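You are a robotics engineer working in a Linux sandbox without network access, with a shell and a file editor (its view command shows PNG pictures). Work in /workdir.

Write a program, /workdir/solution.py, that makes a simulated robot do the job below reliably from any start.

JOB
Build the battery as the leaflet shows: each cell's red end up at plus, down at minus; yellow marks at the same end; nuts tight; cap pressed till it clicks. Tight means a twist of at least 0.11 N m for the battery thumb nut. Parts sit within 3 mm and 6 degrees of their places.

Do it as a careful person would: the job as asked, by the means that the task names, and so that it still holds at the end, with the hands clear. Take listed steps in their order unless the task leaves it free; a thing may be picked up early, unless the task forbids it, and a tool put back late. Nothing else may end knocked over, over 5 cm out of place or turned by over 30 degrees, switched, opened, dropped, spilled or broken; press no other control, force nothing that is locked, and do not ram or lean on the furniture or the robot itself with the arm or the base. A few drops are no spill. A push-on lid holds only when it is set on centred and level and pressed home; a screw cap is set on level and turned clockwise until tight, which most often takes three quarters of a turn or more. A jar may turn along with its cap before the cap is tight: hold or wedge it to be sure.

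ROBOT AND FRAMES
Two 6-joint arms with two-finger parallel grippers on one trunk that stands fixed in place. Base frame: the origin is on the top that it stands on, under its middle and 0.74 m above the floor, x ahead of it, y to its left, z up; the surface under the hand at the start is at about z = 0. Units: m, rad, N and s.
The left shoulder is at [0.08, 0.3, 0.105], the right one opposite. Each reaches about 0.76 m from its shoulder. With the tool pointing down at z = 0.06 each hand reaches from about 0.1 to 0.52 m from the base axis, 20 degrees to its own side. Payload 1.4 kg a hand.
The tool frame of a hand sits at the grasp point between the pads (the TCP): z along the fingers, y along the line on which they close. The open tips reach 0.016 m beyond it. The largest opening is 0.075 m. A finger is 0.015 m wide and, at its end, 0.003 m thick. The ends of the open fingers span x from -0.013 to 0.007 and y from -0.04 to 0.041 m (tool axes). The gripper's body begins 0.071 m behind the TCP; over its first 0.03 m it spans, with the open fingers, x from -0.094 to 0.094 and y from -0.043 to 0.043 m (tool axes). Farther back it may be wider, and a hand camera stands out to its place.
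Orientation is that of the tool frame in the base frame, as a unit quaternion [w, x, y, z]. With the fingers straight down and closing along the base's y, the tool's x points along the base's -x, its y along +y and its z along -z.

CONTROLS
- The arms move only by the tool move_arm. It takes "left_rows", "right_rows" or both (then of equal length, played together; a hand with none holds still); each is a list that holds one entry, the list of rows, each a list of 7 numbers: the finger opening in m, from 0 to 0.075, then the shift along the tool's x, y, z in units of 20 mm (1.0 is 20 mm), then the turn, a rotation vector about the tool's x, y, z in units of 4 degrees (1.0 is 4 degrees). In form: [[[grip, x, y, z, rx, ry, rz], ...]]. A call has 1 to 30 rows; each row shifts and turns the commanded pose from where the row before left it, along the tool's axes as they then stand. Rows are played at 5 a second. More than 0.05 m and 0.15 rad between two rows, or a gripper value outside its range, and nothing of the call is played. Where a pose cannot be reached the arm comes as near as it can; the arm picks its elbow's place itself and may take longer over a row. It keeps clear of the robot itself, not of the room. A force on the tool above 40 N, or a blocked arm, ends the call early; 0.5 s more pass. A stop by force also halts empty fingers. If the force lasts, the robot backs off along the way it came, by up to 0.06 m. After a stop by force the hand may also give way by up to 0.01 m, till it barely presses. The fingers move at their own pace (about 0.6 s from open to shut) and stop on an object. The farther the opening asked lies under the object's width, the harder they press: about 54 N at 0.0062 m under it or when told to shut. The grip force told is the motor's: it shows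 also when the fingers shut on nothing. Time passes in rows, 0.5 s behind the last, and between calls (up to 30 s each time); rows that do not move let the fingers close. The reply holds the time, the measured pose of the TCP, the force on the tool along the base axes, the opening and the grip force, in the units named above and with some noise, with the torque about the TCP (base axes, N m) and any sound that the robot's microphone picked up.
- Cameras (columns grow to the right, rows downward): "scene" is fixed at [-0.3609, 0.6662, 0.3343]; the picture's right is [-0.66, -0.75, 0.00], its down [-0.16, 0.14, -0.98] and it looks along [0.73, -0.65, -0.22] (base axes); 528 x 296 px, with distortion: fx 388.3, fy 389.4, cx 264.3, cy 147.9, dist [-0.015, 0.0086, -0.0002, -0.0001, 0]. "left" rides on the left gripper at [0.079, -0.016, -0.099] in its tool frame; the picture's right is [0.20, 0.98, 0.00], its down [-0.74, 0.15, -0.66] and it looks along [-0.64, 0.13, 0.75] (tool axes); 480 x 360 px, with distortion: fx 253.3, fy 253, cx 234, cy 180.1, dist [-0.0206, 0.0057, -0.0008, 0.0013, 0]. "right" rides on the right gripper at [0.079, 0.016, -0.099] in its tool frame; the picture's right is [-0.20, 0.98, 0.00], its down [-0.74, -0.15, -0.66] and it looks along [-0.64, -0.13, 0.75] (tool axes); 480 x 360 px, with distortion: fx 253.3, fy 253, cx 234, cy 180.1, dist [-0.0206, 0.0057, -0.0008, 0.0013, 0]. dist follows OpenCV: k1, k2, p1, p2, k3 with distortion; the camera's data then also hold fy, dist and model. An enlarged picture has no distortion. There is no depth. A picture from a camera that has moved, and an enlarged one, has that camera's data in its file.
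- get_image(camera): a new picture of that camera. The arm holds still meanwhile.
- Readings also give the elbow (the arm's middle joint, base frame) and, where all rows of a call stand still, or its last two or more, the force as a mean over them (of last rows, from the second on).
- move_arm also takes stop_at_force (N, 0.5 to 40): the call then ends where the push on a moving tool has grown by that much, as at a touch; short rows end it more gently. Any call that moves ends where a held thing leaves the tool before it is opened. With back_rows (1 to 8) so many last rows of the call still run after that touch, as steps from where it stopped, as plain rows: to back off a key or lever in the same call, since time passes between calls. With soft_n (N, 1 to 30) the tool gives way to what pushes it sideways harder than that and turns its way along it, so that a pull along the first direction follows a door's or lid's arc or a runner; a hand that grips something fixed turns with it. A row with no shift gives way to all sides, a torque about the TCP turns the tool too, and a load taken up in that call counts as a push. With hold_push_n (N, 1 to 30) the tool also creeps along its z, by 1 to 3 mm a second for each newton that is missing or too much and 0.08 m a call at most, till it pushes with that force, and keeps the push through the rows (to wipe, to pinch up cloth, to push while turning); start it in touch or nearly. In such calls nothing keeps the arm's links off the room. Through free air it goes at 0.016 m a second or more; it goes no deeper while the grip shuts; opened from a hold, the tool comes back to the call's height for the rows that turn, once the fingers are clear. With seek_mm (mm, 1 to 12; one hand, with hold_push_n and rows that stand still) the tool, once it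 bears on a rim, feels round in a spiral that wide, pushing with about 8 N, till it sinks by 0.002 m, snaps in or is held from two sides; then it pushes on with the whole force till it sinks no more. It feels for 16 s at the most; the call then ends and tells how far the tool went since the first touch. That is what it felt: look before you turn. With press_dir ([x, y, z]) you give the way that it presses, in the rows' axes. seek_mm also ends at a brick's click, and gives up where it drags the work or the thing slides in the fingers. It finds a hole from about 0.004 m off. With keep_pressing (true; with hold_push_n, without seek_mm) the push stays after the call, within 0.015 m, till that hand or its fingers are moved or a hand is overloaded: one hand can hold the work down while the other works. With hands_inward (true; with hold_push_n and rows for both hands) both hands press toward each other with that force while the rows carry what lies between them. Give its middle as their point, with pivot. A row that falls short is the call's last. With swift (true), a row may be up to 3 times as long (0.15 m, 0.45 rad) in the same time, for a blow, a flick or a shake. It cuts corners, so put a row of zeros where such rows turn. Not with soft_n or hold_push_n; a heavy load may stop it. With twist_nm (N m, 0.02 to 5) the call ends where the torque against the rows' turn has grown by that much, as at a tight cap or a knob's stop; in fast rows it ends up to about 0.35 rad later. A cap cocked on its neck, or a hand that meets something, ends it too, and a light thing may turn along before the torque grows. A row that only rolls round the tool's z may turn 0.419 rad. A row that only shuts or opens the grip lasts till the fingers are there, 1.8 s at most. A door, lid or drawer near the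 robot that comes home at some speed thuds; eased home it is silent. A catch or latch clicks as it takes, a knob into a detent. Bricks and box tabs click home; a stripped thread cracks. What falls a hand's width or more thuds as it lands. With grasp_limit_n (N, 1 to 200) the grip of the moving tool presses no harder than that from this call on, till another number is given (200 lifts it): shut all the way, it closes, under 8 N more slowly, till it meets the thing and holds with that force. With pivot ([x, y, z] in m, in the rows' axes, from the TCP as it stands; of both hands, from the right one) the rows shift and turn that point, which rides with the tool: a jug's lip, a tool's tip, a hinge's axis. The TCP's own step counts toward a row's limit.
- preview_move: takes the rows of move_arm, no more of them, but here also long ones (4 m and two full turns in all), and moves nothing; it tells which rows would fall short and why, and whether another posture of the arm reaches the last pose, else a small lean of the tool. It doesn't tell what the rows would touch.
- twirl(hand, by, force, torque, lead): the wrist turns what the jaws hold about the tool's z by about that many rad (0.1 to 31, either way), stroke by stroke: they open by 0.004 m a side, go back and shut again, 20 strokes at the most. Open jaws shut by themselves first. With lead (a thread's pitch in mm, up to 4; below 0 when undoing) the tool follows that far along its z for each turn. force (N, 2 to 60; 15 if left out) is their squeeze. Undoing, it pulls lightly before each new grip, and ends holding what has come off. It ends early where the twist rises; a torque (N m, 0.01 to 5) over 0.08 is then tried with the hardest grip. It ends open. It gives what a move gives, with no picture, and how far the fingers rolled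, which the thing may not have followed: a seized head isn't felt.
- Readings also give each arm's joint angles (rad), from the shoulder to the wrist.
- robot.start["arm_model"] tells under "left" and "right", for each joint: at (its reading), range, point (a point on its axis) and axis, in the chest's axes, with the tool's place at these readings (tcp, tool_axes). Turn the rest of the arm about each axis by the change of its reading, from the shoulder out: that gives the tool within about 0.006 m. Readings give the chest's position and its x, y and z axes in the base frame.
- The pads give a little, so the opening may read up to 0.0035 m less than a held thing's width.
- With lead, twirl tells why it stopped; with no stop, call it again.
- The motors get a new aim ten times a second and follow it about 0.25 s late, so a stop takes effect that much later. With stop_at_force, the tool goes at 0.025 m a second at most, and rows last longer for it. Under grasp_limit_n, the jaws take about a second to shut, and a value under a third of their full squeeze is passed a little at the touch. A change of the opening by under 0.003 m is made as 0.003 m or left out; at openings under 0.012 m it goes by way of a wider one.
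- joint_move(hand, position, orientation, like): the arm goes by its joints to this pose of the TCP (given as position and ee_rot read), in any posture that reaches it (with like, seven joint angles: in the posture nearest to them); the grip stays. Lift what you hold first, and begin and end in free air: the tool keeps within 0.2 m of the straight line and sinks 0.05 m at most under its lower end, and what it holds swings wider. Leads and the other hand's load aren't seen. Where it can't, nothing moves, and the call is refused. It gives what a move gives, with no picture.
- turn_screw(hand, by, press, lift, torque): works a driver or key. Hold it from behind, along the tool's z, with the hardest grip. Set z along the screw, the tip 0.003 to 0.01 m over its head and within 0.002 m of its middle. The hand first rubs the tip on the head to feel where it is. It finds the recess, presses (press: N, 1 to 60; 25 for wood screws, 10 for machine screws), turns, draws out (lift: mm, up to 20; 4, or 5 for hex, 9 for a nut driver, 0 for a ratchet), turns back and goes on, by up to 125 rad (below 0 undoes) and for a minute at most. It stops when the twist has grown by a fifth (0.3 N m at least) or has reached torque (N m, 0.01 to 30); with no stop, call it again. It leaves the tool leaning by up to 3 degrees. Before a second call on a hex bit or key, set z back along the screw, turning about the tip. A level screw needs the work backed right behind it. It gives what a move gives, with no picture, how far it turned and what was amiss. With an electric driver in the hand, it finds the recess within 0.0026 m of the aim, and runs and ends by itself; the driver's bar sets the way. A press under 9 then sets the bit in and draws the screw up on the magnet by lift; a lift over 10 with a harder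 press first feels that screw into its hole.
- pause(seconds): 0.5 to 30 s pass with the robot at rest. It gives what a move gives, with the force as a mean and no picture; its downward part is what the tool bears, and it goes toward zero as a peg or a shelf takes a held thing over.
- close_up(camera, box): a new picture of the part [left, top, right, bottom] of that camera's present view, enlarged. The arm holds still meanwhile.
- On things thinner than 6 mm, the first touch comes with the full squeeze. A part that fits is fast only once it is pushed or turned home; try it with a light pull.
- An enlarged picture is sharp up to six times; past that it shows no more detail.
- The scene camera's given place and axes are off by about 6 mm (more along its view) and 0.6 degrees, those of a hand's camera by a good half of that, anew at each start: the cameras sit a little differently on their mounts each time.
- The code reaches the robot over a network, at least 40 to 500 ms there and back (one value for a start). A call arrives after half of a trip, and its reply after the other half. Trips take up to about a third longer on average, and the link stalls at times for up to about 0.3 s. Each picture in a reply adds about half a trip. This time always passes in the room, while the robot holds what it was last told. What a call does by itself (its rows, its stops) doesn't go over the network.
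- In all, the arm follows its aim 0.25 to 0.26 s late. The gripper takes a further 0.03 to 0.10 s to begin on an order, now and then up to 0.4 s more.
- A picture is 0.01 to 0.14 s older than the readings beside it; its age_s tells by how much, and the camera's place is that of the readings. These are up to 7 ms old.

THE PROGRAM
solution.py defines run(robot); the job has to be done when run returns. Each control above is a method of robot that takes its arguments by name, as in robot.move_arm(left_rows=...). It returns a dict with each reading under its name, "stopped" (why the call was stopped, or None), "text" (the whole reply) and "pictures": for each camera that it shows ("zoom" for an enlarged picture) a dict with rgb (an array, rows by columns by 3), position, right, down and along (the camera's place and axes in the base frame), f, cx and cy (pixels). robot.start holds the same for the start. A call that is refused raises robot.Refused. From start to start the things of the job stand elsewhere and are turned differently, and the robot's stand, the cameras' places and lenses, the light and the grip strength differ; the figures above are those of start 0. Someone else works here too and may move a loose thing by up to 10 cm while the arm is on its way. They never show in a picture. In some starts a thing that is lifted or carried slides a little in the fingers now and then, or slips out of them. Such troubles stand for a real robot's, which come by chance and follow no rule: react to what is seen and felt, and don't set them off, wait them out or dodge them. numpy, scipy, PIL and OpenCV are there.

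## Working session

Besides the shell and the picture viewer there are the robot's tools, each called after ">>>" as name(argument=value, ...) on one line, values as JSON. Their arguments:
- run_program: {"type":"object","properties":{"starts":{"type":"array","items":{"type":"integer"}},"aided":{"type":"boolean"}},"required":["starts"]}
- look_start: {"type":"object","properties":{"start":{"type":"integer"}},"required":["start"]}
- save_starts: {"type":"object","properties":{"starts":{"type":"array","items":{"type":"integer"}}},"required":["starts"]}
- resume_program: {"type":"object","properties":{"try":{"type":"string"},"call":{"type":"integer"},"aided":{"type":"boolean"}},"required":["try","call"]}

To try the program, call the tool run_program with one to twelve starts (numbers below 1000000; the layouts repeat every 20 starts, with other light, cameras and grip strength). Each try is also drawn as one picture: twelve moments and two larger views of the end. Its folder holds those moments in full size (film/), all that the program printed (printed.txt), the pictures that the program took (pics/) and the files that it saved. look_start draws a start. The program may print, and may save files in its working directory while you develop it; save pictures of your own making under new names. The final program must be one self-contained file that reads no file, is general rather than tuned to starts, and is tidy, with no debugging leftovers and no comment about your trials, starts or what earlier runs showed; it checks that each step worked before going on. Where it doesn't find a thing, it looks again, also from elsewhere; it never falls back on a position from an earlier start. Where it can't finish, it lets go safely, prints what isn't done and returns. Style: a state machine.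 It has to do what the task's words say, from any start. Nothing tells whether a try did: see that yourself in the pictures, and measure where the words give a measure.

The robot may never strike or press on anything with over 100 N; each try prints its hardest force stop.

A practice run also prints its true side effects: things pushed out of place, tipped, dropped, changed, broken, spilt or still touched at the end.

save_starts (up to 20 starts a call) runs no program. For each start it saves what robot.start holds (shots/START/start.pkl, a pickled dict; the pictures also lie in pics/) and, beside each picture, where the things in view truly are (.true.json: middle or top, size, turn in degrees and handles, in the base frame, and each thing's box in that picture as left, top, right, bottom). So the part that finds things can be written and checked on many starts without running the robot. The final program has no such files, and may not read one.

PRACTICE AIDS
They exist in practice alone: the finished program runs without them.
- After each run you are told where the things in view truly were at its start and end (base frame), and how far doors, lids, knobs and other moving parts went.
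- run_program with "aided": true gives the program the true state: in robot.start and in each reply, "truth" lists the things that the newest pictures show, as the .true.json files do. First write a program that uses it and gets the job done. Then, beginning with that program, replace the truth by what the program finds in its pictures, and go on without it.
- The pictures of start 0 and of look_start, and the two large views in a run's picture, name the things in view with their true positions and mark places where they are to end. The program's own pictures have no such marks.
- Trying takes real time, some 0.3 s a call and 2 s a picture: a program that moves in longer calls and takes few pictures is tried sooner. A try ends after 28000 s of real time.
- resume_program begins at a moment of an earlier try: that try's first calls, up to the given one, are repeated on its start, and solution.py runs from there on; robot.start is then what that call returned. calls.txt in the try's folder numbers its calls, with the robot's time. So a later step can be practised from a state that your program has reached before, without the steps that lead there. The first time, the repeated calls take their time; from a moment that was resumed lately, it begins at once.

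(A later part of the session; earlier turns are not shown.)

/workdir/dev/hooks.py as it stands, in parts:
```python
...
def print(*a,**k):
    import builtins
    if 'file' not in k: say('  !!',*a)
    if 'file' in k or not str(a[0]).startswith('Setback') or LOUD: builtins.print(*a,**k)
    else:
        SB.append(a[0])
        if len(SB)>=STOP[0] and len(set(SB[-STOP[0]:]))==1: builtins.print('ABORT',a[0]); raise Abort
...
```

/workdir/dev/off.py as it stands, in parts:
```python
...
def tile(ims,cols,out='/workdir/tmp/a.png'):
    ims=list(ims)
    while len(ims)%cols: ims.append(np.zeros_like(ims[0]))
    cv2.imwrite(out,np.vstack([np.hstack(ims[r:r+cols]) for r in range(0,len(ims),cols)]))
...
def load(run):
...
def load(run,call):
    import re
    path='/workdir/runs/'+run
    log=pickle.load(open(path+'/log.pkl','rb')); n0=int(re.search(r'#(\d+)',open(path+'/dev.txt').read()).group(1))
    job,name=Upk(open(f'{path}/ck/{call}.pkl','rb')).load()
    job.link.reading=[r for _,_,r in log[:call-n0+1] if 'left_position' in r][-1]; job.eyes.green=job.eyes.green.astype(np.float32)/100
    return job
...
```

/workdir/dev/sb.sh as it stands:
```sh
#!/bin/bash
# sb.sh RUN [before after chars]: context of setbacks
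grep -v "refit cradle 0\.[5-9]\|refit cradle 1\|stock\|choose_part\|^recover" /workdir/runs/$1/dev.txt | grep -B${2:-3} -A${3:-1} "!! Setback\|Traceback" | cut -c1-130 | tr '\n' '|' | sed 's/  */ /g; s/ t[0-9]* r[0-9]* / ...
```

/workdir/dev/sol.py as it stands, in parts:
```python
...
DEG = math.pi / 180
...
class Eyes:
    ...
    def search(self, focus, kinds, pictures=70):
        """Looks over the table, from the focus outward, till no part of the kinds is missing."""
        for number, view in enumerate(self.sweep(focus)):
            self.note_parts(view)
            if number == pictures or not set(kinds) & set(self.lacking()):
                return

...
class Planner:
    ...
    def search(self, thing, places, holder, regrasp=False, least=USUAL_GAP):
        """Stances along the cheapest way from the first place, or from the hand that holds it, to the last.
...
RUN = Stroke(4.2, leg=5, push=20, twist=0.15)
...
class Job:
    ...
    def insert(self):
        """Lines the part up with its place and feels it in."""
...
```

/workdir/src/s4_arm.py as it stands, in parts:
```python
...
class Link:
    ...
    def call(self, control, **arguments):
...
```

>>> run_program(starts=[133,134,135,137,138,139,123])

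```text
start 133: the program ran to its end; ended at 2787 s after 1739 calls; force stops 0; side effects: none; picture: runs/063_start133/film.png
truly, at the start (base frame, m): cell cradle middle [0.34, 0.096, 0.048], turned 69.0 degrees; round cell middle [0.253, 0.334, 0.039], turned 53.0 degrees; round cell middle [0.315, 0.371, 0.039], turned 88.0 degrees; round cell middle [0.272, 0.295, 0.039], turned -90.0 degrees; round cell middle [0.332, 0.295, 0.039], turned -90.0 degrees; round cell middle [0.257, 0.258, 0.039], turned -27.0 degrees; round cell middle [0.332, 0.238, 0.039], turned -90.0 degrees; link bar middle [0.136, -0.21, 0.005], turned -148.0 degrees; link bar middle [0.265, -0.27, 0.009], turned -22.0 degrees; top holder middle [0.272, -0.13, 0.011], turned -90.0 degrees; terminal block middle [0.267, -0.234, 0.015], turned 93.0 degrees; battery cover middle [0.362, -0.13, 0.009], turned -90.0 degrees; battery thumb nut middle [0.367, -0.235, 0.01], turned 29.0 degrees; battery thumb nut middle [0.411, -0.32, 0.006], turned -119.0 degrees; dust cap middle [0.374, -0.287, 0.011], turned -98.0 degrees; cell tray middle [0.294, 0.295, 0.01], turned -90.0 degrees
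truly, at the end (base frame, m): cell cradle middle [0.337, 0.103, 0.048], turned 46.0 degrees; round cell middle [0.345, 0.129, 0.039], turned -131.0 degrees; round cell middle [0.363, 0.112, 0.039], turned 128.0 degrees; round cell middle [0.31, 0.093, 0.039], turned -55.0 degrees; round cell middle [0.327, 0.111, 0.039], turned -91.0 degrees; top holder middle [0.336, 0.103, 0.074], turned 46.0 degrees; battery cover middle [0.336, 0.103, 0.086], turned 46.0 degrees; battery thumb nut middle [0.373, 0.14, 0.096], turned -89.0 degrees; battery thumb nut middle [0.301, 0.065, 0.096], turned -175.0 degrees; dust cap middle [0.352, 0.118, 0.098], turned 46.0 degrees; cell tray middle [0.294, 0.295, 0.01], turned -90.0 degrees; battery kit tray middle [0.304, -0.18, 0.005], turned -90.0 degrees; battery leaflet middle [0.539, 0.062, 0.133], turned -88.0 degrees
The battery is built.
2 setbacks

start 134: the program ran to its end; ended at 2273 s after 1421 calls; force stops 0; side effects: none; picture: runs/063_start134/film.png
truly, at the start (base frame, m): cell cradle middle [0.248, 0.118, 0.048], turned -175.0 degrees; round cell middle [0.222, 0.353, 0.039], turned -90.0 degrees; round cell middle [0.269, 0.376, 0.039], turned -123.0 degrees; round cell middle [0.246, 0.286, 0.039], turned -2.0 degrees; round cell middle [0.282, 0.295, 0.039], turned -90.0 degrees; round cell middle [0.2, 0.216, 0.039], turned 137.0 degrees; round cell middle [0.33, 0.251, 0.035], turned -81.0 degrees; link bar middle [0.154, -0.348, 0.005], turned 47.0 degrees; link bar middle [0.226, -0.265, 0.009], turned 88.0 degrees; top holder middle [0.217, -0.12, 0.011], turned -94.0 degrees; terminal block middle [0.259, -0.221, 0.015], turned -94.0 degrees; battery cover middle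 [0.306, -0.127, 0.009], turned -94.0 degrees; battery thumb nut middle [0.364, -0.202, 0.006], turned 163.0 degrees; battery thumb nut middle [0.314, -0.274, 0.01], turned -94.0 degrees; dust cap middle [0.256, -0.269, 0.011], turned -94.0 degrees; cell tray middle [0.244, 0.295, 0.01], turned -90.0 degrees
truly, at the end (base frame, m): cell cradle middle [0.248, 0.118, 0.048], turned -175.0 degrees; round cell middle [0.224, 0.103, 0.039], turned -81.0 degrees; round cell middle [0.222, 0.128, 0.039], turned -137.0 degrees; round cell middle [0.249, 0.105, 0.039], turned 152.0 degrees; round cell middle [0.247, 0.13, 0.039], turned 31.0 degrees; link bar middle [0.204, -0.416, 0.006], turned 123.0 degrees; top holder middle [0.248, 0.118, 0.074], turned -175.0 degrees; terminal block middle [0.259, -0.221, 0.015], turned -94.0 degrees; battery cover middle [0.306, -0.127, 0.009], turned -94.0 degrees; battery thumb nut middle [0.364, -0.202, 0.006], turned 163.0 degrees; battery thumb nut middle [0.314, -0.274, 0.01], turned -94.0 degrees; dust cap middle [0.256, -0.269, 0.011], turned -94.0 degrees; cell tray middle [0.244, 0.295, 0.01], turned -90.0 degrees; battery kit tray middle [0.245, -0.172, 0.005], turned -94.0 degrees; battery leaflet middle [0.518, 0.03, 0.133], turned -96.0 degrees
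Not done: link bar 2, terminal block, cover, thumb nut 1, thumb nut 2, dust cap, tightening thumb nut 1, tightening thumb nut 2
16 setbacks

start 135: the program ran to its end; ended at 1006 s after 841 calls; force stops 0; side effects: none; picture: runs/063_start135/film.png
truly, at the start (base frame, m): cell cradle middle [0.306, 0.128, 0.048], turned 137.0 degrees; round cell middle [0.272, 0.403, 0.039], turned -90.0 degrees; round cell middle [0.332, 0.403, 0.039], turned -90.0 degrees; round cell middle [0.272, 0.345, 0.039], turned -90.0 degrees; round cell middle [0.332, 0.345, 0.039], turned -90.0 degrees; round cell middle [0.272, 0.288, 0.039], turned -90.0 degrees; round cell middle [0.319, 0.265, 0.039], turned -113.0 degrees; link bar middle [0.241, -0.246, 0.009], turned 167.0 degrees; link bar middle [0.378, -0.184, 0.009], turned 29.0 degrees; top holder middle [0.272, -0.08, 0.011], turned -90.0 degrees; terminal block middle [0.322, -0.178, 0.015], turned -90.0 degrees; battery cover middle [0.362, -0.08, 0.009], turned -90.0 degrees; battery thumb nut middle [0.396, -0.227, 0.01], turned -123.0 degrees; dust cap middle [0.322, -0.226, 0.011], turned -90.0 degrees; cell tray middle [0.294, 0.345, 0.01], turned -90.0 degrees; battery kit tray middle [0.304, -0.13, 0.005], turned -90.0 degrees
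truly, at the end (base frame, m): cell cradle middle [0.306, 0.128, 0.048], turned 137.0 degrees; round cell middle [0.297, 0.154, 0.039], turned -148.0 degrees; round cell middle [0.279, 0.136, 0.039], turned -101.0 degrees; round cell middle [0.316, 0.102, 0.039], turned 67.0 degrees; round cell middle [0.298, 0.119, 0.039], turned -90.0 degrees; link bar middle [0.323, 0.129, 0.082], turned 137.0 degrees; link bar middle [0.306, 0.111, 0.082], turned 137.0 degrees; top holder middle [0.306, 0.128, 0.074], turned 137.0 degrees; terminal block middle [0.322, -0.178, 0.015], turned -90.0 degrees; battery cover middle [0.362, -0.08, 0.009], turned -90.0 degrees; battery thumb nut middle [0.328, -0.269, 0.006], turned -106.0 degrees; battery thumb nut middle [0.396, -0.228, 0.01], turned -123.0 degrees; dust cap middle [0.322, -0.226, 0.011], turned -90.0 degrees; battery leaflet middle [0.563, 0.091, 0.133], turned -85.0 degrees; cell tray middle [0.294, 0.345, 0.01], turned -90.0 degrees; battery kit tray middle [0.304, -0.13, 0.005], turned -90.0 degrees
ABORT Setback: the fingers missed the link bar.
8 setbacks

start 137: the program ran to its end; ended at 3250 s after 1983 calls; force stops 0; side effects: none; picture: runs/063_start137/film.png
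truly, at the start (base frame, m): cell cradle middle [0.27, 0.195, 0.048], turned -124.0 degrees; round cell middle [0.297, 0.446, 0.039], turned 145.0 degrees; round cell middle [0.355, 0.435, 0.039], turned 11.0 degrees; round cell middle [0.272, 0.395, 0.039], turned -90.0 degrees; round cell middle [0.332, 0.395, 0.039], turned -90.0 degrees; round cell middle [0.248, 0.323, 0.039], turned -49.0 degrees; round cell middle [0.332, 0.338, 0.039], turned -90.0 degrees; link bar middle [0.228, -0.171, 0.009], turned 55.0 degrees; link bar middle [0.26, -0.14, 0.009], turned -86.0 degrees; top holder middle [0.256, -0.022, 0.011], turned -86.0 degrees; terminal block middle [0.312, -0.117, 0.015], turned -86.0 degrees; battery cover middle [0.346, -0.017, 0.009], turned -86.0 degrees; battery thumb nut middle [0.365, -0.132, 0.01], turned 143.0 degrees; battery thumb nut middle [0.387, -0.182, 0.01], turned -130.0 degrees; dust cap middle [0.315, -0.165, 0.011], turned -86.0 degrees; cell tray middle [0.294, 0.395, 0.01], turned -90.0 degrees
truly, at the end (base frame, m): cell cradle middle [0.27, 0.195, 0.048], turned -124.0 degrees; round cell middle [0.274, 0.222, 0.039], turned 60.0 degrees; round cell middle [0.266, 0.167, 0.039], turned 104.0 degrees; round cell middle [0.32, 0.158, 0.025], turned 122.0 degrees; round cell middle [0.294, 0.208, 0.039], turned -172.0 degrees; round cell middle [0.28, 0.187, 0.039], turned -64.0 degrees; round cell middle [0.26, 0.202, 0.039], turned -136.0 degrees; link bar middle [0.228, -0.171, 0.009], turned 55.0 degrees; link bar middle [0.26, -0.14, 0.009], turned -86.0 degrees; top holder middle [0.256, -0.022, 0.011], turned -86.0 degrees; terminal block middle [0.312, -0.117, 0.015], turned -86.0 degrees; battery cover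 middle [0.346, -0.017, 0.009], turned -86.0 degrees; battery thumb nut middle [0.365, -0.132, 0.01], turned 143.0 degrees; battery thumb nut middle [0.387, -0.182, 0.01], turned -130.0 degrees; dust cap middle [0.315, -0.165, 0.011], turned -86.0 degrees; cell tray middle [0.294, 0.395, 0.01], turned -90.0 degrees
ABORT Setback: no cell was found.
7 setbacks

start 138: the program ran to its end; ended at 2793 s after 1548 calls; force stops 0; side effects: none; picture: runs/063_start138/film.png
truly, at the start (base frame, m): cell cradle middle [0.32, -0.192, 0.048], turned 20.0 degrees; round cell middle [0.075, -0.065, 0.035], turned 117.0 degrees; round cell middle [0.162, 0.024, 0.039], turned -45.0 degrees; round cell middle [0.136, -0.055, 0.039], turned -116.0 degrees; round cell middle [0.203, -0.016, 0.039], turned -45.0 degrees; round cell middle [0.201, -0.099, 0.039], turned -45.0 degrees; round cell middle [0.245, -0.087, 0.039], turned 150.0 degrees; link bar middle [0.392, -0.575, 0.005], turned -94.0 degrees; link bar middle [0.398, -0.298, 0.005], turned -139.0 degrees; top holder middle [0.461, -0.359, 0.011], turned -45.0 degrees; terminal block middle [0.621, -0.417, 0.015], turned 48.0 degrees; battery cover middle [0.525, -0.296, 0.009], turned -45.0 degrees; battery thumb nut middle [0.564, -0.407, 0.01], turned -155.0 degrees; battery thumb nut middle [0.641, -0.386, 0.01], turned -45.0 degrees; dust cap middle [0.438, -0.418, 0.011], turned -156.0 degrees; cell tray middle [0.176, -0.043, 0.01], turned -45.0 degrees
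truly, at the end (base frame, m): cell cradle middle [0.316, -0.186, 0.048], turned -14.0 degrees; round cell middle [0.337, -0.205, 0.039], turned 60.0 degrees; round cell middle [0.289, -0.192, 0.039], turned -173.0 degrees; round cell middle [0.313, -0.198, 0.039], turned 35.0 degrees; top holder middle [0.317, -0.186, 0.074], turned -15.0 degrees; battery cover middle [0.317, -0.186, 0.086], turned -15.0 degrees; battery thumb nut middle [0.367, -0.199, 0.096], turned -96.0 degrees; battery thumb nut middle [0.266, -0.173, 0.096], turned -25.0 degrees; dust cap middle [0.337, -0.192, 0.098], turned 165.0 degrees; cell tray middle [0.176, -0.043, 0.01], turned -45.0 degrees; battery kit tray middle [0.519, -0.372, 0.005], turned -45.0 degrees
The battery is built.
4 setbacks

start 139: the program ran to its end; ended at 2454 s after 1758 calls; force stops 0; side effects: none; picture: runs/063_start139/film.png
truly, at the start (base frame, m): cell cradle middle [0.342, 0.233, 0.048], turned 46.0 degrees; round cell middle [0.272, 0.503, 0.039], turned -90.0 degrees; round cell middle [0.332, 0.503, 0.039], turned -90.0 degrees; round cell middle [0.253, 0.468, 0.039], turned 88.0 degrees; round cell middle [0.332, 0.445, 0.039], turned -90.0 degrees; round cell middle [0.272, 0.388, 0.039], turned -90.0 degrees; round cell middle [0.332, 0.388, 0.039], turned -90.0 degrees; link bar middle [0.081, -0.102, 0.005], turned 21.0 degrees; link bar middle [0.268, -0.098, 0.009], turned -90.0 degrees; top holder middle [0.251, 0.033, 0.011], turned 94.0 degrees; terminal block middle [0.424, -0.168, 0.011], turned -13.0 degrees; battery cover middle [0.362, 0.02, 0.009], turned -90.0 degrees; battery thumb nut middle [0.274, -0.147, 0.01], turned 172.0 degrees; battery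 thumb nut middle [0.381, -0.144, 0.01], turned -78.0 degrees; dust cap middle [0.377, -0.101, 0.011], turned -74.0 degrees; cell tray middle [0.294, 0.445, 0.01], turned -90.0 degrees
truly, at the end (base frame, m): cell cradle middle [0.34, 0.224, 0.048], turned 3.0 degrees; round cell middle [0.365, 0.213, 0.039], turned -153.0 degrees; round cell middle [0.314, 0.235, 0.039], turned 30.0 degrees; round cell middle [0.315, 0.21, 0.039], turned 128.0 degrees; round cell middle [0.339, 0.236, 0.039], turned -151.0 degrees; top holder middle [0.34, 0.224, 0.074], turned 3.0 degrees; battery cover middle [0.34, 0.224, 0.086], turned 3.0 degrees; battery thumb nut middle [0.288, 0.221, 0.096], turned -8.0 degrees; battery thumb nut middle [0.392, 0.227, 0.096], turned 147.0 degrees; dust cap middle [0.362, 0.225, 0.098], turned -177.0 degrees; cell tray middle [0.294, 0.445, 0.01], turned -90.0 degrees; battery kit tray middle [0.304, -0.03, 0.005], turned -90.0 degrees
The battery is built.
4 setbacks

start 123: the program ran to its end; ended at 2245 s after 1357 calls; force stops 0; side effects: none; picture: runs/063_start123/film.png
truly, at the start (base frame, m): cell cradle middle [0.303, 0.11, 0.048], turned -113.0 degrees; round cell middle [0.272, 0.403, 0.039], turned -90.0 degrees; round cell middle [0.332, 0.403, 0.039], turned -90.0 degrees; round cell middle [0.246, 0.343, 0.039], turned -111.0 degrees; round cell middle [0.298, 0.335, 0.039], turned 65.0 degrees; round cell middle [0.272, 0.288, 0.039], turned -90.0 degrees; round cell middle [0.332, 0.288, 0.039], turned -90.0 degrees; link bar middle [0.142, -0.207, 0.005], turned -82.0 degrees; link bar middle [0.287, -0.227, 0.009], turned -128.0 degrees; top holder middle [0.263, -0.07,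 0.011], turned -91.0 degrees; terminal block middle [0.362, -0.193, 0.015], turned -123.0 degrees; battery cover middle [0.353, -0.072, 0.009], turned -91.0 degrees; battery thumb nut middle [0.413, -0.171, 0.006], turned -76.0 degrees; battery thumb nut middle [0.206, -0.088, 0.01], turned 120.0 degrees; dust cap middle [0.342, -0.237, 0.011], turned 118.0 degrees; cell tray middle [0.294, 0.345, 0.01], turned -90.0 degrees
truly, at the end (base frame, m): cell cradle middle [0.303, 0.11, 0.048], turned -113.0 degrees; round cell middle [0.304, 0.082, 0.039], turned 85.0 degrees; round cell middle [0.314, 0.105, 0.039], turned -81.0 degrees; link bar middle [0.117, -0.3, 0.005], turned -83.0 degrees; link bar middle [0.319, 0.117, 0.082], turned -113.0 degrees; top holder middle [0.303, 0.11, 0.074], turned -113.0 degrees; terminal block middle [0.362, -0.193, 0.015], turned -123.0 degrees; battery cover middle [0.353, -0.072, 0.009], turned -91.0 degrees; battery thumb nut middle [0.413, -0.171, 0.006], turned -76.0 degrees; battery thumb nut middle [0.206, -0.088, 0.01], turned 120.0 degrees; dust cap middle [0.342, -0.237, 0.011], turned 118.0 degrees; cell tray middle [0.294, 0.345, 0.01], turned -90.0 degrees; battery kit tray middle [0.294, -0.121, 0.005], turned -91.0 degrees; battery leaflet middle [0.574, 0.101, 0.133], turned -88.0 degrees
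Not done: link bar 2, terminal block, cover, thumb nut 1, thumb nut 2, dust cap, tightening thumb nut 1, tightening thumb nut 2
14 setbacks
```

```bash
cd /workdir; for r in 134 135 137 123; do echo "== $r"; dev/sb.sh 063_start$r 3 1 3800; done
```

```text
== 134
 #273 hold cell 0.82 n65 [0.1, 0.7, 0.1] [0.3, -0.3, 0.3] |carry #273| plan cell l45(24,55) l30(24,55) l60(35,18) l0(35,18) l0(27,11)| !! there is no free way for the left arm.|carry #275|--|take #598| plan link bar r1(22,-26) r0(19,0) l0(19,0) l0(25,11)| #602 refit bar 0.00 n68 [2.1, 2.6, 0.2] [1.3, 4.6, -15.7] wide| !! the link bar is no longer where it was.|take #605|--| #684 refit bar 0.92 n52 [0.3, 0.5, 0.3] [3.8, -1.4, -0.5] | #688 refit bar 0.92 n52 [0.5, 0.2, -0.0] [0.0, -0.2, -0.0] |take #688| !! no way was found to bring the link bar to its place.|take #692| plan link bar r30(14,-35) r30(24,5) l0(24,5) l1(25,13)| #695 refit bar 0.90 n82 [1.4, 1.3, 0.4] [-0.1, 0.2, -0.2] | !! the fingers missed the link bar.|take #709| plan link bar r30(15,-35) r30(24,5) l0(24,5) l1(25,13)| #712 refit bar 0.00 n75 [7.2, -2.4, -0.8] [6.2, -8.1, 1.7] wide| !! the link bar is no longer where it was.|take #715| plan link bar r31(16,-36) r30(24,5) l0(24,5) l1(25,13)| #718 refit bar 0.00 n82 [4.0, -4.7, 0.6] [-6.6, 3.5, -0.2] wide| !! the link bar is no longer where it was.|take #721| !! no way was found to bring the link bar to its place.| !! no link bar was found.| !! no link bar was found.| #1056 move_arm {} {'heard': 'thud'}|take #1101| !! no way was found to bring the link bar to its place.|take #1108| !! no way was found to bring the link bar to its place.| !! no link bar was found.|take #1264| !! no way was found to bring the link bar to its place.|take #1266| !! no way was found to bring the link bar to its place.|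 !! no link bar was found.|take #1420| !! no way was found to bring the link bar to its place.|give_up #1420|

== 135
 sink left 0.6 F 3.1|take #184| plan cell r45(17,2) r45(24,4) l0(24,4) l0(32,14)| !! the left arm was kept from its goal.|take #187|--|take #525| plan top holder r1(28,-8) r0(18,7) l0(18,7) l0(31,13)| #529 refit holder 0.00 n418 [2.9, -0.2, 0.5] [-4.4, -3.2, -3.4] wide| !! the top holder is no longer where it was.|take #537|--| #764 refit bar 0.95 n44 [0.2, 0.8, 0.1] [0.4, -4.4, -0.2] | #768 refit bar 0.00 n17 [-0.7, 0.4, -0.3] [0.0, 0.1, 0.4] | #772 refit bar 0.86 n80 [-0.8, -2.8, 8.8] [1.1, -5.1, -1.2] wide| !! the link bar 2 does not sit in its place.|take #772| plan link bar l5(33,13) l0(33,13)| #775 refit bar 0.54 n6 [8.6, -1.4, -16.0] [9.0, 8.7, 1.3] wide| !! the fingers missed the link bar.|take #788| plan link bar l5(33,13) l0(33,13)| #791 refit bar 0.57 n78 [0.9, 0.2, -0.3] [2.4, -9.2, -0.6] wide| !! the fingers missed the link bar.|take #801| plan link bar l5(33,13) l0(33,13)| #804 refit bar 0.58 n5 [7.5, -2.6, -16.2] [9.6, 10.1, 1.9] wide| !! the fingers missed the link bar.|take #815| plan link bar l6(33,13) l0(33,13)| #818 refit bar 0.59 n5 [8.0, -2.3, -16.2] [9.0, 10.2, 2.8] wide| !! the fingers missed the link bar.|take #828| plan link bar l6(33,13) l0(33,13)| #831 refit bar 0.58 n6 [7.4, -2.3, -16.2] [9.4, 10.8, 1.5] wide| !! the fingers missed the link bar.|end #841 r549|

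== 137
take #294| plan cell l0(32,16) l0(29,21)| #298 refit cell 0.00 n132 [-4.2, 7.6, -1.6] [-12.9, -25.0, -0.3] wide| !! the cell is no longer where it was.|take #463|--|release #548|check #551| #553 refit cell 0.98 n60 [0.0, -0.1, -0.0] [0.2, -0.2, -0.0] | !! there is no free way for the right arm.|take #871|--|release #1157|check #1160| #1162 refit cell 0.98 n51 [-0.3, -0.4, -0.1] [-0.4, 0.4, -0.0] | !! no cell was found.| !! no cell was found.| !! no cell was found.| !! no cell was found.| !! no cell was found.|end #1983 r1321|

== 123
take #673| plan link bar r30(14,-21) r30(14,4) l0(14,4) l0(29,12)| #677 refit bar 0.00 n82 [-1.9, -0.2, -0.0] [-0.0, 0.1, -1.1] wide| !! the link bar is no longer where it was.|take #680| !! no way was found to bring the link bar to its place.|take #683| !! no way was found to bring the link bar to its place.| !! no link bar was found.|take #850| !! no way was found to bring the link bar to its place.|take #853| !! no way was found to bring the link bar to its place.| !! no link bar was found.|take #1016| !! no way was found to bring the link bar to its place.|take #1018| !! no way was found to bring the link bar to its place.| !! no link bar was found.|take #1194| !! no way was found to bring the link bar to its place.|take #1196| !! no way was found to bring the link bar to its place.| !! no link bar was found.|take #1356| !! no way was found to bring the link bar to its place.|give_up #1356|
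```

```bash
cd /workdir; cat dev/vw.py; cat dev/off.py; cat tmp/g3.py; grep -n "stock" runs/063_start123/dev.txt | tail -3 | cut -c1-600; ls runs/063_start123/pics | sed -n '1,3p;200,203p'
```

```text
"""vw.py RUN call... : pictures with the fitted edges"""
import sys; sys.path.insert(0,'/workdir/dev')
from off import *
import re
run=sys.argv[1]; path='/workdir/runs/'+run
log=pickle.load(open(path+'/log.pkl','rb')); n0=int(re.search(r'#(\d+)',open(path+'/dev.txt').read()).group(1)); V=pickle.load(open(path+'/views.pkl','rb'))
ims=[]
for c in map(int,sys.argv[2:]):
    n,k,r=log[c-n0]; p=r['pictures']['zoom']; im=np.ascontiguousarray(p['rgb'][...,::-1])
    vs=[v for v in V if v[0]==c]
    if vs:
        v=View.__new__(View); v.tool,v.pose=vs[-1][2:4]; v.eye=v.pose[:3,3]; v.hand=hand_hulls(vs[-1][4]); v.focal,v.centre=p['f'],np.array([p['cx'],p['cy']]); v.size=np.array([480,360])
        for w in vs:
            ts=[Thing(KINDS[a],b) for a,b,m in w[5] if m]; os_=[Thing(KINDS[a],b) for a,b,m in w[5] if not m]
            for u in v.project(v.edges(ts,os_)[0])[0]: cv2.circle(im,tuple(np.round(u).astype(int)),0 if len(ts)>1 else 1,(0,255,255) if w[1]=='cradle' else (255,0,255),-1)
    cv2.putText(im,str(c),(3,14),0,.5,(255,255,255),1); ims.append(im)
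tile(ims,min(3,len(ims)) if len(ims)!=4 else 2)
"""offline helpers"""
import sys,pickle,glob,time
sys.path.insert(0,'/workdir/dev')
from sol import *
import sol
np.set_printoptions(precision=4,suppress=True,linewidth=170)
class Fake:
    Refused=KeyError
    def __init__(s,start): s.start=start
def replay(path):
    """link and the views of a run"""
    log=pickle.load(open(path+'/log.pkl','rb')); link=Link(Fake(log[0][2])); views=[]
    for n,k,r in log[1:]:
        if 'left_position' in r:
            link.reading=r
            for a in link.arms: a.note_reading()
        if n=='close_up' and k['camera']!='scene' and 'pictures' in r:
            v=View(link.arms[k['camera']=='right'],r['pictures']['zoom']); v.raw=r['pictures']['zoom']['rgb']; v.truth=r.get('truth'); views.append(v)
    return link,views,log
def draw(view,things,others=(),sc=2,im=None,col=(255,0,255)):
    if im is None: im=cv2.resize(np.ascontiguousarray(view.raw[...,::-1]),None,fx=sc,fy=sc,interpolation=cv2.INTER_CUBIC)
    if things:
        p=view.edges(list(things),list(others))[0]
        for u in view.project(p)[0]: cv2.circle(im,tuple(np.round((u+.5)*sc-.5).astype(int)),1 if sc>1.5 else 0,col,-1)
    return im
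def tile(ims,cols,out='/workdir/tmp/a.png'):
    ims=list(ims)
    while len(ims)%cols: ims.append(np.zeros_like(ims[0]))
    cv2.imwrite(out,np.vstack([np.hstack(ims[r:r+cols]) for r in range(0,len(ims),cols)]))
KINDS={k.name:k for k in vars(sol).values() if isinstance(k,Kind)}
TN={'cell cradle':CRADLE,'round cell':CELL,'link bar':BAR,'top holder':HOLDER,'terminal block':BLOCK,'battery cover':COVER,'battery thumb nut':NUT,'dust cap':CAP,'cell tray':CELL_TRAY,'battery kit tray':KIT_TRAY}
def load(run):
    path='/workdir/runs/'+run; link,views,log=replay(path); out=pickle.load(open(path+'/out.pkl','rb'))
    for a,e in zip(link.arms,out['errors']): a.errors=e
    for v in views: v.settle()
    room=Room(link.arms); ts=[Thing(KINDS[n],p) for n,p in out['things']]
    room.things=[t for t in ts if t.kind not in (LEAFLET,WALL)]; room.screens=[t for t in ts if t.kind in (LEAFLET,WALL)]
    room.doubt=.005; eyes=Eyes(link,room); eyes.wide_views=[v for v in views if v.focal<260]
    T={}
    for n,k,r in log:
        for t in r.get('truth') or []: T[t['name'],tuple(np.round(t['centre'],2))]=t
    T=[t for t in T.values() if t['name'] in TN]
    c=[t for t in T if 'cradle' in t['name']][0]
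    A=room.of_kind(CRADLE)[0].pose@inverse(frame((*c['centre'][:2],0),(0,0,c['yaw']*DEG)))
    truth=[]
    for t in T:
        k=TN[t['name']]; R=spin(t['yaw']*DEG)
        if t['tilt']>60: R=R@frame(turn=(0,math.pi/2,0))
        th=Thing(k,A@frame(t['centre'])@R@frame(-k.middle)); th.t=t; truth.append(th)
    return link,room,eyes,views,truth
def crop(v,things,others=(),size=360,margin=1.25,extra=None):
    """overlay of edge points (green = matched, magenta = not) round the things"""
    P=np.vstack([apply(t.pose,t.kind.corners) for t in things[:1]]); px=v.project(P)[0]; c=(px.min(0)+px.max(0))/2; w=np.ptp(px,axis=0).max()*margin; s=size/w
    M=np.array([[s,0,size/2-s*c[0]],[0,s,size/2-s*c[1]]]); im=cv2.warpAffine(np.ascontiguousarray(v.raw[...,::-1]),M,(size,size),flags=cv2.INTER_CUBIC)
    f=Fit(list(things),[v],list(others),frame(),spread(1,1),windows=()); r=f.measure(v,list(others),.6*MM); p=v.edges(list(things),list(others))[0]
    for u,row in zip(v.project(p)[0]@M[:,:2].T+M[:,2],r):
        cv2.circle(im,tuple(np.round(u).astype(int)),1,(0,255,255) if abs(row[7])<3*row[9] and row[8]>.25 else (255,0,255),-1)
    return im
class Upk(pickle.Unpickler):
    def persistent_load(s,p): return KINDS[p[1]] if p[0]=='kind' else STEPS[p[1]] if p[0]=='step' else getattr(sol,p[1]) if p[0]=='class' else None
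def load(run,call):
    import re
    path='/workdir/runs/'+run
    log=pickle.load(open(path+'/log.pkl','rb')); n0=int(re.search(r'#(\d+)',open(path+'/dev.txt').read()).group(1))
    job,name=Upk(open(f'{path}/ck/{call}.pkl','rb')).load()
    job.link.reading=[r for _,_,r in log[:call-n0+1] if 'left_position' in r][-1]; job.eyes.green=job.eyes.green.astype(np.float32)/100
    return job
def r1(v,s=MM,d=1): return np.round(np.asarray(v)/s,d).tolist()
TRUE={'cell':'round cell','top holder':'top holder','link bar':'link bar','terminal block':'terminal block','cover':'battery cover','thumb nut':'battery thumb nut','dust cap':'dust cap','cradle':'cell cradle'}
def saved_views(run):
    """(call, view, moved things, others, truth, gap)"""
    import re
    path='/workdir/runs/'+run
    log=pickle.load(open(path+'/log.pkl','rb')); n0=int(re.search(r'#(\d+)',open(path+'/dev.txt').read()).group(1)); V=pickle.load(open(path+'/views.pkl','rb'))
    tints={}
    for w in V:
        n,k,r=log[w[0]-n0]; p=r['pictures']['zoom']
        v=View.__new__(View); v.tool,v.pose=w[2:4]; v.eye=v.pose[:3,3]; v.hand=hand_hulls(w[4]); v.focal,v.centre=p['f'],np.array([p['cx'],p['cy']]); v.size=np.array(p['rgb'].shape[1::-1])
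        v.arm=tints.setdefault(k['camera'],Fake(None)); v.arm.__dict__.setdefault('tint',np.zeros(3,np.float32))
        v.raw=p['rgb']; v.rgb=cv2.GaussianBlur(p['rgb'].astype(np.float32),(0,0),.7); v.features=colour_features(v.rgb); v.features-=v.colour_cast(); v.maps={}; v.free=v.mask([(v.tool,v.hand)])
        yield w[0],v,[Thing(KINDS[a],b) for a,b,m in w[5] if m],[Thing(KINDS[a],b) for a,b,m in w[5] if not m],r.get('truth'),w[4]
import sys; sys.path.insert(0,'/workdir/tmp')
from g1 import *
for n,K in ((7,CAP),):
    link,room,eyes=layout(n); J=Job.__new__(Job); J.link,J.arms,J.room,J.eyes=link,link.arms,room,eyes; J.planner=Planner(room,eyes); J.build=room.of_kind(CRADLE)[:1]; J.turned={}
    for a in link.arms: link.reading=dict(link.reading); j=np.array(link.reading[a.side+'_joint angles']); j[JOINTS]=a.home; link.reading[a.side+'_joint angles']=j
    for step in STEPS:
        loose=[t for t in room.of_kind(step.kind) if t not in J.build]
        if step.kind is K: break
        if not loose: J.build.append(Thing(step.kind,step.place(J.cradle,step.seat))); room.things.append(J.build[-1]); continue
        t=loose[0]; t.pose=step.place(J.cradle,step.seat); J.build.append(t)
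    t=loose[0]; P=J.planner; f=P.rate; log=[]
    def rate(arm,thing,place,tools,width,least):
        r=f(arm,thing,place,tools,width,least); log.append((arm.side,np.round(place.pose[:3,3]/MM).tolist(),round(width/MM),len(tools),round(r[0],1))); return r
    P.rate=rate
    for rep in range(3):
      log.clear(); t0=time.time()
      try: w=P.plan(t,J.goal(step)); print(np.round((inverse(w[0].tool)@t.pose)[:3,3]/MM,1),n," ".join('%s%.0f(%.0f,%.0f)'%(x.arm.side[0],180-lean(x.tool)/DEG,*x.place.pose[:2,3]*100) for x in w),len(log),time.time()-t0)
      except Setback: print(n,'NONE',len(log),time.time()-t0); print([l for l in log if l[1][2]>50][:20]); print([l for l in log if l[1][:2]==np.round(t.pose[:2,3]/MM).tolist()][:30])
256:   stock cradle(300,108,48)0.73 tray(292,-124,5)0.00 tray(294,343,10)0.00 holder(301,108,74)0.90 cover(351,-75,9)0.80 block(360,-197,16)0.87 bar(317,114,81)0.92 cap(339,-240,10)1.00 cell(289,113,39)0.87 cell(322,125,38)0.90 cell(279,90,39)0.85 cell(312,102,39)0.75 cell(299,135,38)0.80 cell(302,80,39)0.84 nut(411,-176,6)0.97 nut(203,-92,10)0.78 bar(110,-299,5)0.66 lacking []
261:   stock cradle(300,108,48)0.73 tray(292,-124,5)0.00 tray(294,343,10)0.00 holder(301,108,74)0.90 cover(351,-75,9)0.80 block(360,-197,16)0.87 bar(317,114,81)0.92 cap(339,-240,10)1.00 cell(289,113,39)0.87 cell(322,125,38)0.90 cell(279,90,39)0.85 cell(312,102,39)0.75 cell(299,135,38)0.80 cell(302,80,39)0.84 nut(411,-176,6)0.97 nut(203,-92,10)0.78 lacking ['link bar']
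265:   stock cradle(300,108,48)0.73 tray(292,-124,5)0.00 tray(294,343,10)0.00 holder(301,108,74)0.90 cover(351,-75,9)0.80 block(360,-197,16)0.87 bar(317,114,81)0.92 cap(339,-240,10)1.00 cell(289,113,39)0.87 cell(322,125,38)0.90 cell(279,90,39)0.85 cell(312,102,39)0.75 cell(299,135,38)0.80 cell(302,80,39)0.84 nut(411,-176,6)0.97 nut(203,-92,10)0.78 bar(113,-303,6)0.95 lacking []
000_left.json
000_left.png
000_right.json
1095_zoom.png
1097_zoom.json
1097_zoom.png
109_zoom.json
```

View /workdir/runs/063_start123/film.png

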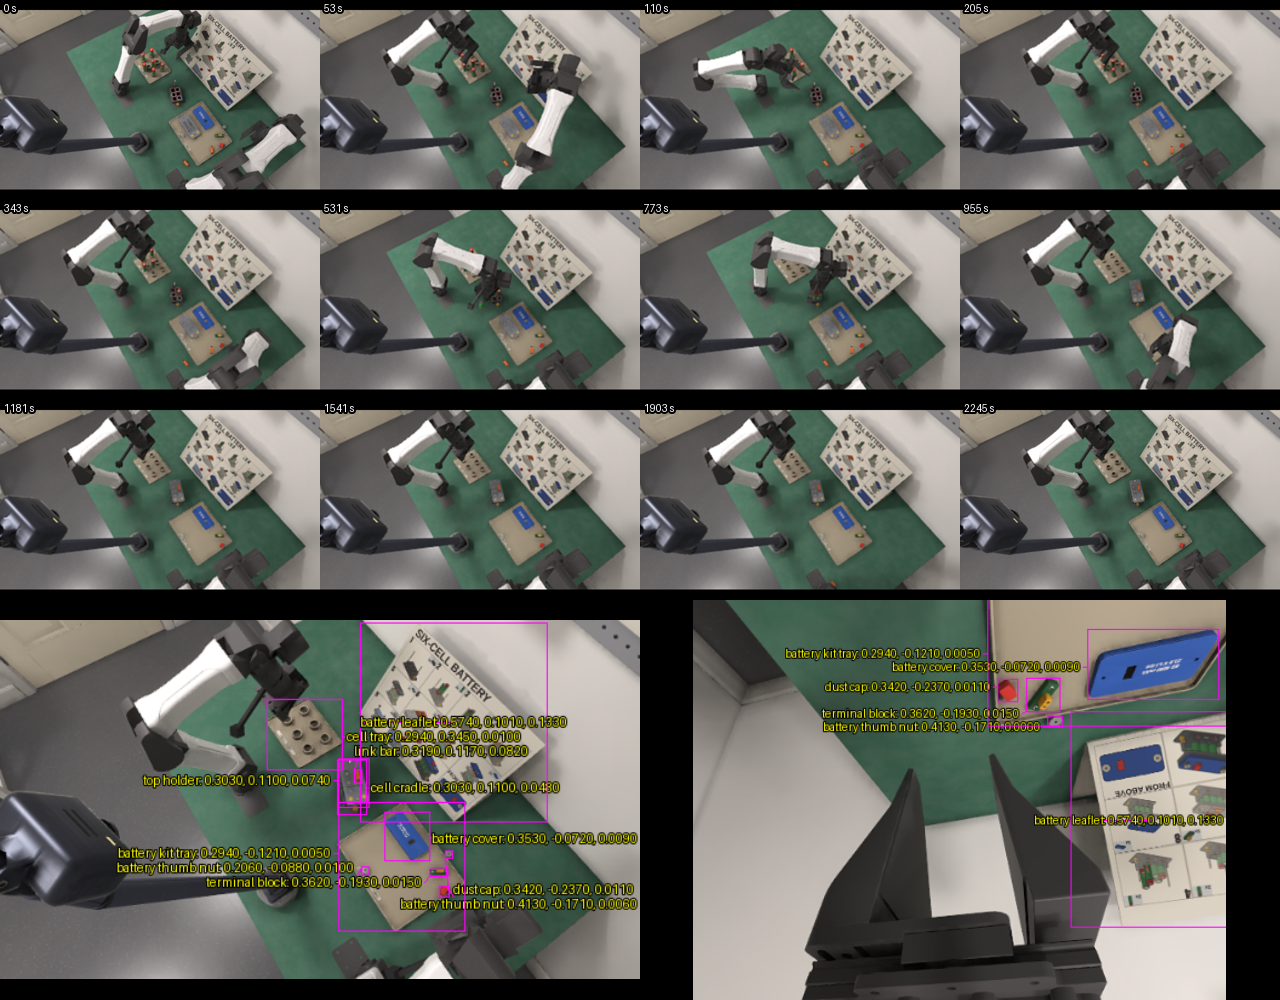

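```bash
cd /workdir; cat > tmp/pv.py <<'E'
"""pv.py RUN call... : raw zoom pictures"""
import sys; sys.path.insert(0,'/workdir/dev')
from off import *
run=sys.argv[1]; log=pickle.load(open('/workdir/runs/'+run+'/log.pkl','rb'))
import re
n0=int(re.search(r'#(\d+)',open('/workdir/runs/'+run+'/dev.txt').read()).group(1))
ims=[]
for c in map(int,sys.argv[2:]):
    while 'pictures' not in log[c-n0][2] or 'zoom' not in log[c-n0][2]['pictures']: c-=1
    im=np.ascontiguousarray(log[c-n0][2]['pictures']['zoom']['rgb'][...,::-1]); cv2.putText(im,str(c),(3,14),0,.5,(255,255,255),1); ims.append(im)
tile(ims,min(3,len(ims)) if len(ims)!=4 else 2)
E
python3 tmp/pv.py 063_start123 677 678 679 849; python3 - <<'E'
import sys; sys.path.insert(0,'/workdir/dev')
from off import *
job=load('063_start123',680)
for a in job.arms: print(a.side,a.foot,np.round(a.limits/DEG).tolist(), a.points[:,:].round(3).tolist())
E
```

```text
left [0.06   0.3002 0.    ] [[-148.0, 173.0], [-88.0, 118.0], [2.0, 175.0], [-88.0, 88.0], [2.0, 178.0], [-118.0, 118.0]] [[0.06, 0.3, 0.064], [0.08, 0.3, 0.105], [0.195, 0.299, 0.343], [0.447, 0.297, 0.349], [0.485, 0.297, 0.274], [0.444, 0.297, 0.24]]
right [ 0.06   -0.2998  0.    ] [[-148.0, 173.0], [-88.0, 118.0], [2.0, 175.0], [-88.0, 88.0], [2.0, 178.0], [-118.0, 118.0]] [[0.06, -0.3, 0.064], [0.08, -0.3, 0.105], [0.198, -0.299, 0.341], [0.45, -0.297, 0.357], [0.487, -0.297, 0.282], [0.446, -0.297, 0.248]]
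```

View /workdir/tmp/a.png

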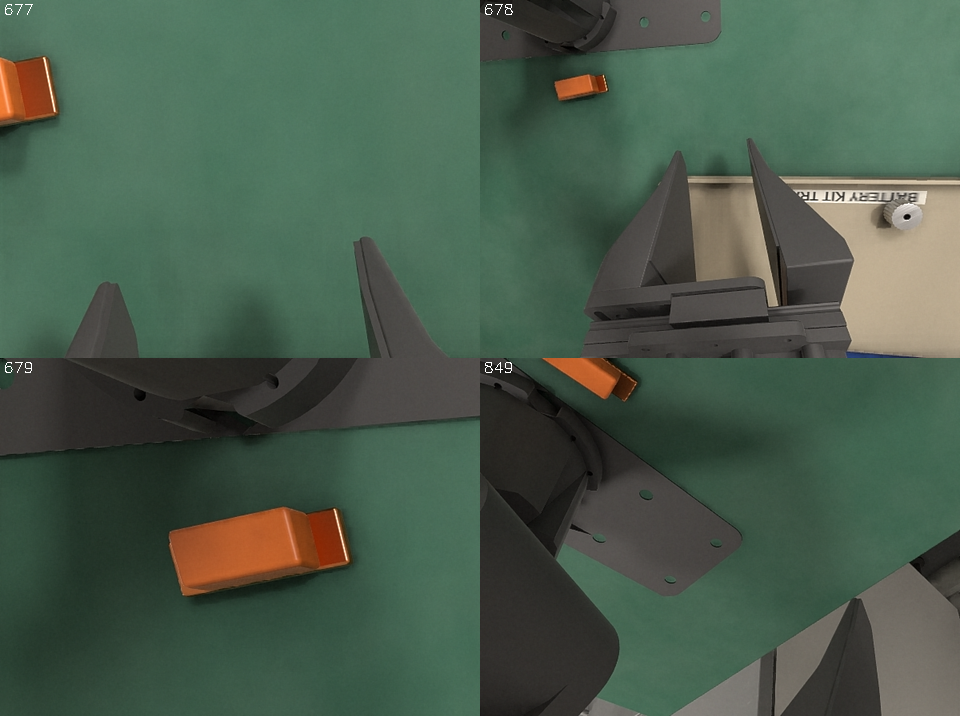

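```bash
cd /workdir; cat dev/calls.py; python3 dev/calls.py 063_start134 692 712 | cut -c1-260; python3 dev/calls.py 063_start134 1052 1058 | cut -c1-260; python3 dev/vw.py 063_start134 695 712 718 720 1055 1058
```

```text
"""calls.py RUN from to [side]"""
import pickle,sys,re
run=sys.argv[1]; lo,hi=int(sys.argv[2]),int(sys.argv[3])
log=pickle.load(open(f'/workdir/runs/{run}/log.pkl','rb')); n0=int(re.search(r'#(\d+)',open(f'/workdir/runs/{run}/dev.txt').read()).group(1))
for i,(n,k,r) in enumerate(log,n0):
    if not lo<=i<=hi: continue
    if 'left_position' in r:
        s='left' if 'left_rows' in k else 'right'; R=k.get(s+'_rows',[[]])[0]
        print(i,s[0],len(R),*[round(v*1000,1) for v in r[s+'_position']],'g%.1f'%(r[s+'_finger_gap']*1000),'F',*r[s+'_contact_force'],'T',r[s+'_torque'][2],'j',r[s+'_joint angles'][-1],*[f'{a[:4]}={b}' for a,b in k.items() if not a.endswith('rows')],(r.get('stopped') or '')[:60])
    else: print(i,n,[(*t['centre'],t['yaw']) for t in r.get('truth') or [] if 'cradle' in t['name']])
692 close_up []
693 r 2 221.6 -313.4 126.6 g38.0 F 0.0 0.1 -0.7 T 0.0 j 0.382 
694 r 5 158.0 -369.6 40.3 g38.0 F -0.1 0.3 0.8 T 0.02 j 0.115 
695 close_up []
696 r 2 156.7 -363.8 24.7 g38.0 F 1.8 -1.1 1.4 T -0.02 j 0.122 
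697 r 1 154.7 -361.2 24.8 g38.0 F 2.7 -2.0 -0.6 T 0.04 j 0.126 
698 r 1 154.1 -360.7 21.1 g38.0 F 0.5 -1.4 0.2 T 0.01 j 0.126 
699 r 1 152.2 -358.8 18.6 g38.0 F 0.5 -1.8 1.6 T 0.05 j 0.127 
700 r 1 151.0 -358.5 17.0 g38.0 F 1.2 0.0 -1.2 T 0.0 j 0.126 
701 r 1 150.7 -358.0 16.5 g38.0 F -1.3 -0.2 2.3 T 0.07 j 0.129 
702 r 1 150.0 -357.1 16.3 g38.0 F 1.4 -1.1 3.1 T 0.0 j 0.127 
703 r 1 149.9 -356.5 14.0 g38.0 F 1.3 -0.8 3.0 T -0.01 j 0.127 
704 r 2 149.5 -356.0 13.9 g36.7 F 0.9 -1.0 2.1 T 0.0 j 0.126 
705 r 2 148.8 -356.9 14.1 g38.0 F 1.4 -1.3 1.4 T -0.02 j 0.126 
706 r 3 148.8 -356.9 14.1 g38.0 F 1.0 -1.3 2.5 T 0.01 j 0.126 
707 r 3 160.8 -363.9 33.6 g38.0 F -1.1 0.2 0.5 T 0.05 j 0.131 
708 r 1 161.9 -367.3 40.3 g38.0 F 0.0 0.7 -0.8 T -0.03 j 0.124 
709 r 12 161.7 -365.0 103.0 g38.0 F -0.3 -0.9 -0.1 T 0.02 j 0.131 
710 r 2 161.7 -365.0 103.1 g38.0 F -0.3 -0.8 0.1 T 0.03 j 0.131 
711 r 9 164.3 -367.1 42.0 g38.0 F 1.1 -1.1 1.1 T 0.09 j 0.126 
712 close_up []
1052 close_up []
1053 r 5 184.5 -430.7 156.3 g38.0 F 1.1 -1.6 -2.3 T 0.05 j -0.798 
1054 close_up []
1055 close_up []
1056 r 5 168.2 -428.1 163.4 g37.7 F 0.3 0.7 -1.5 T -0.05 j -1.389 
1057 close_up []
1058 r 6 215.5 -493.6 243.5 g37.7 F 1.1 1.1 1.2 T 0.0 j -1.977 Traceback (most recent call last):
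  File "/workdir/dev/vw.py", line 9, in <module>
    n,k,r=log[c-n0]; p=r['pictures']['zoom']; im=np.ascontiguousarray(p['rgb'][...,::-1])
                       ~~~~~~~~~~~~~^^^^^^^^
KeyError: 'zoom'
```

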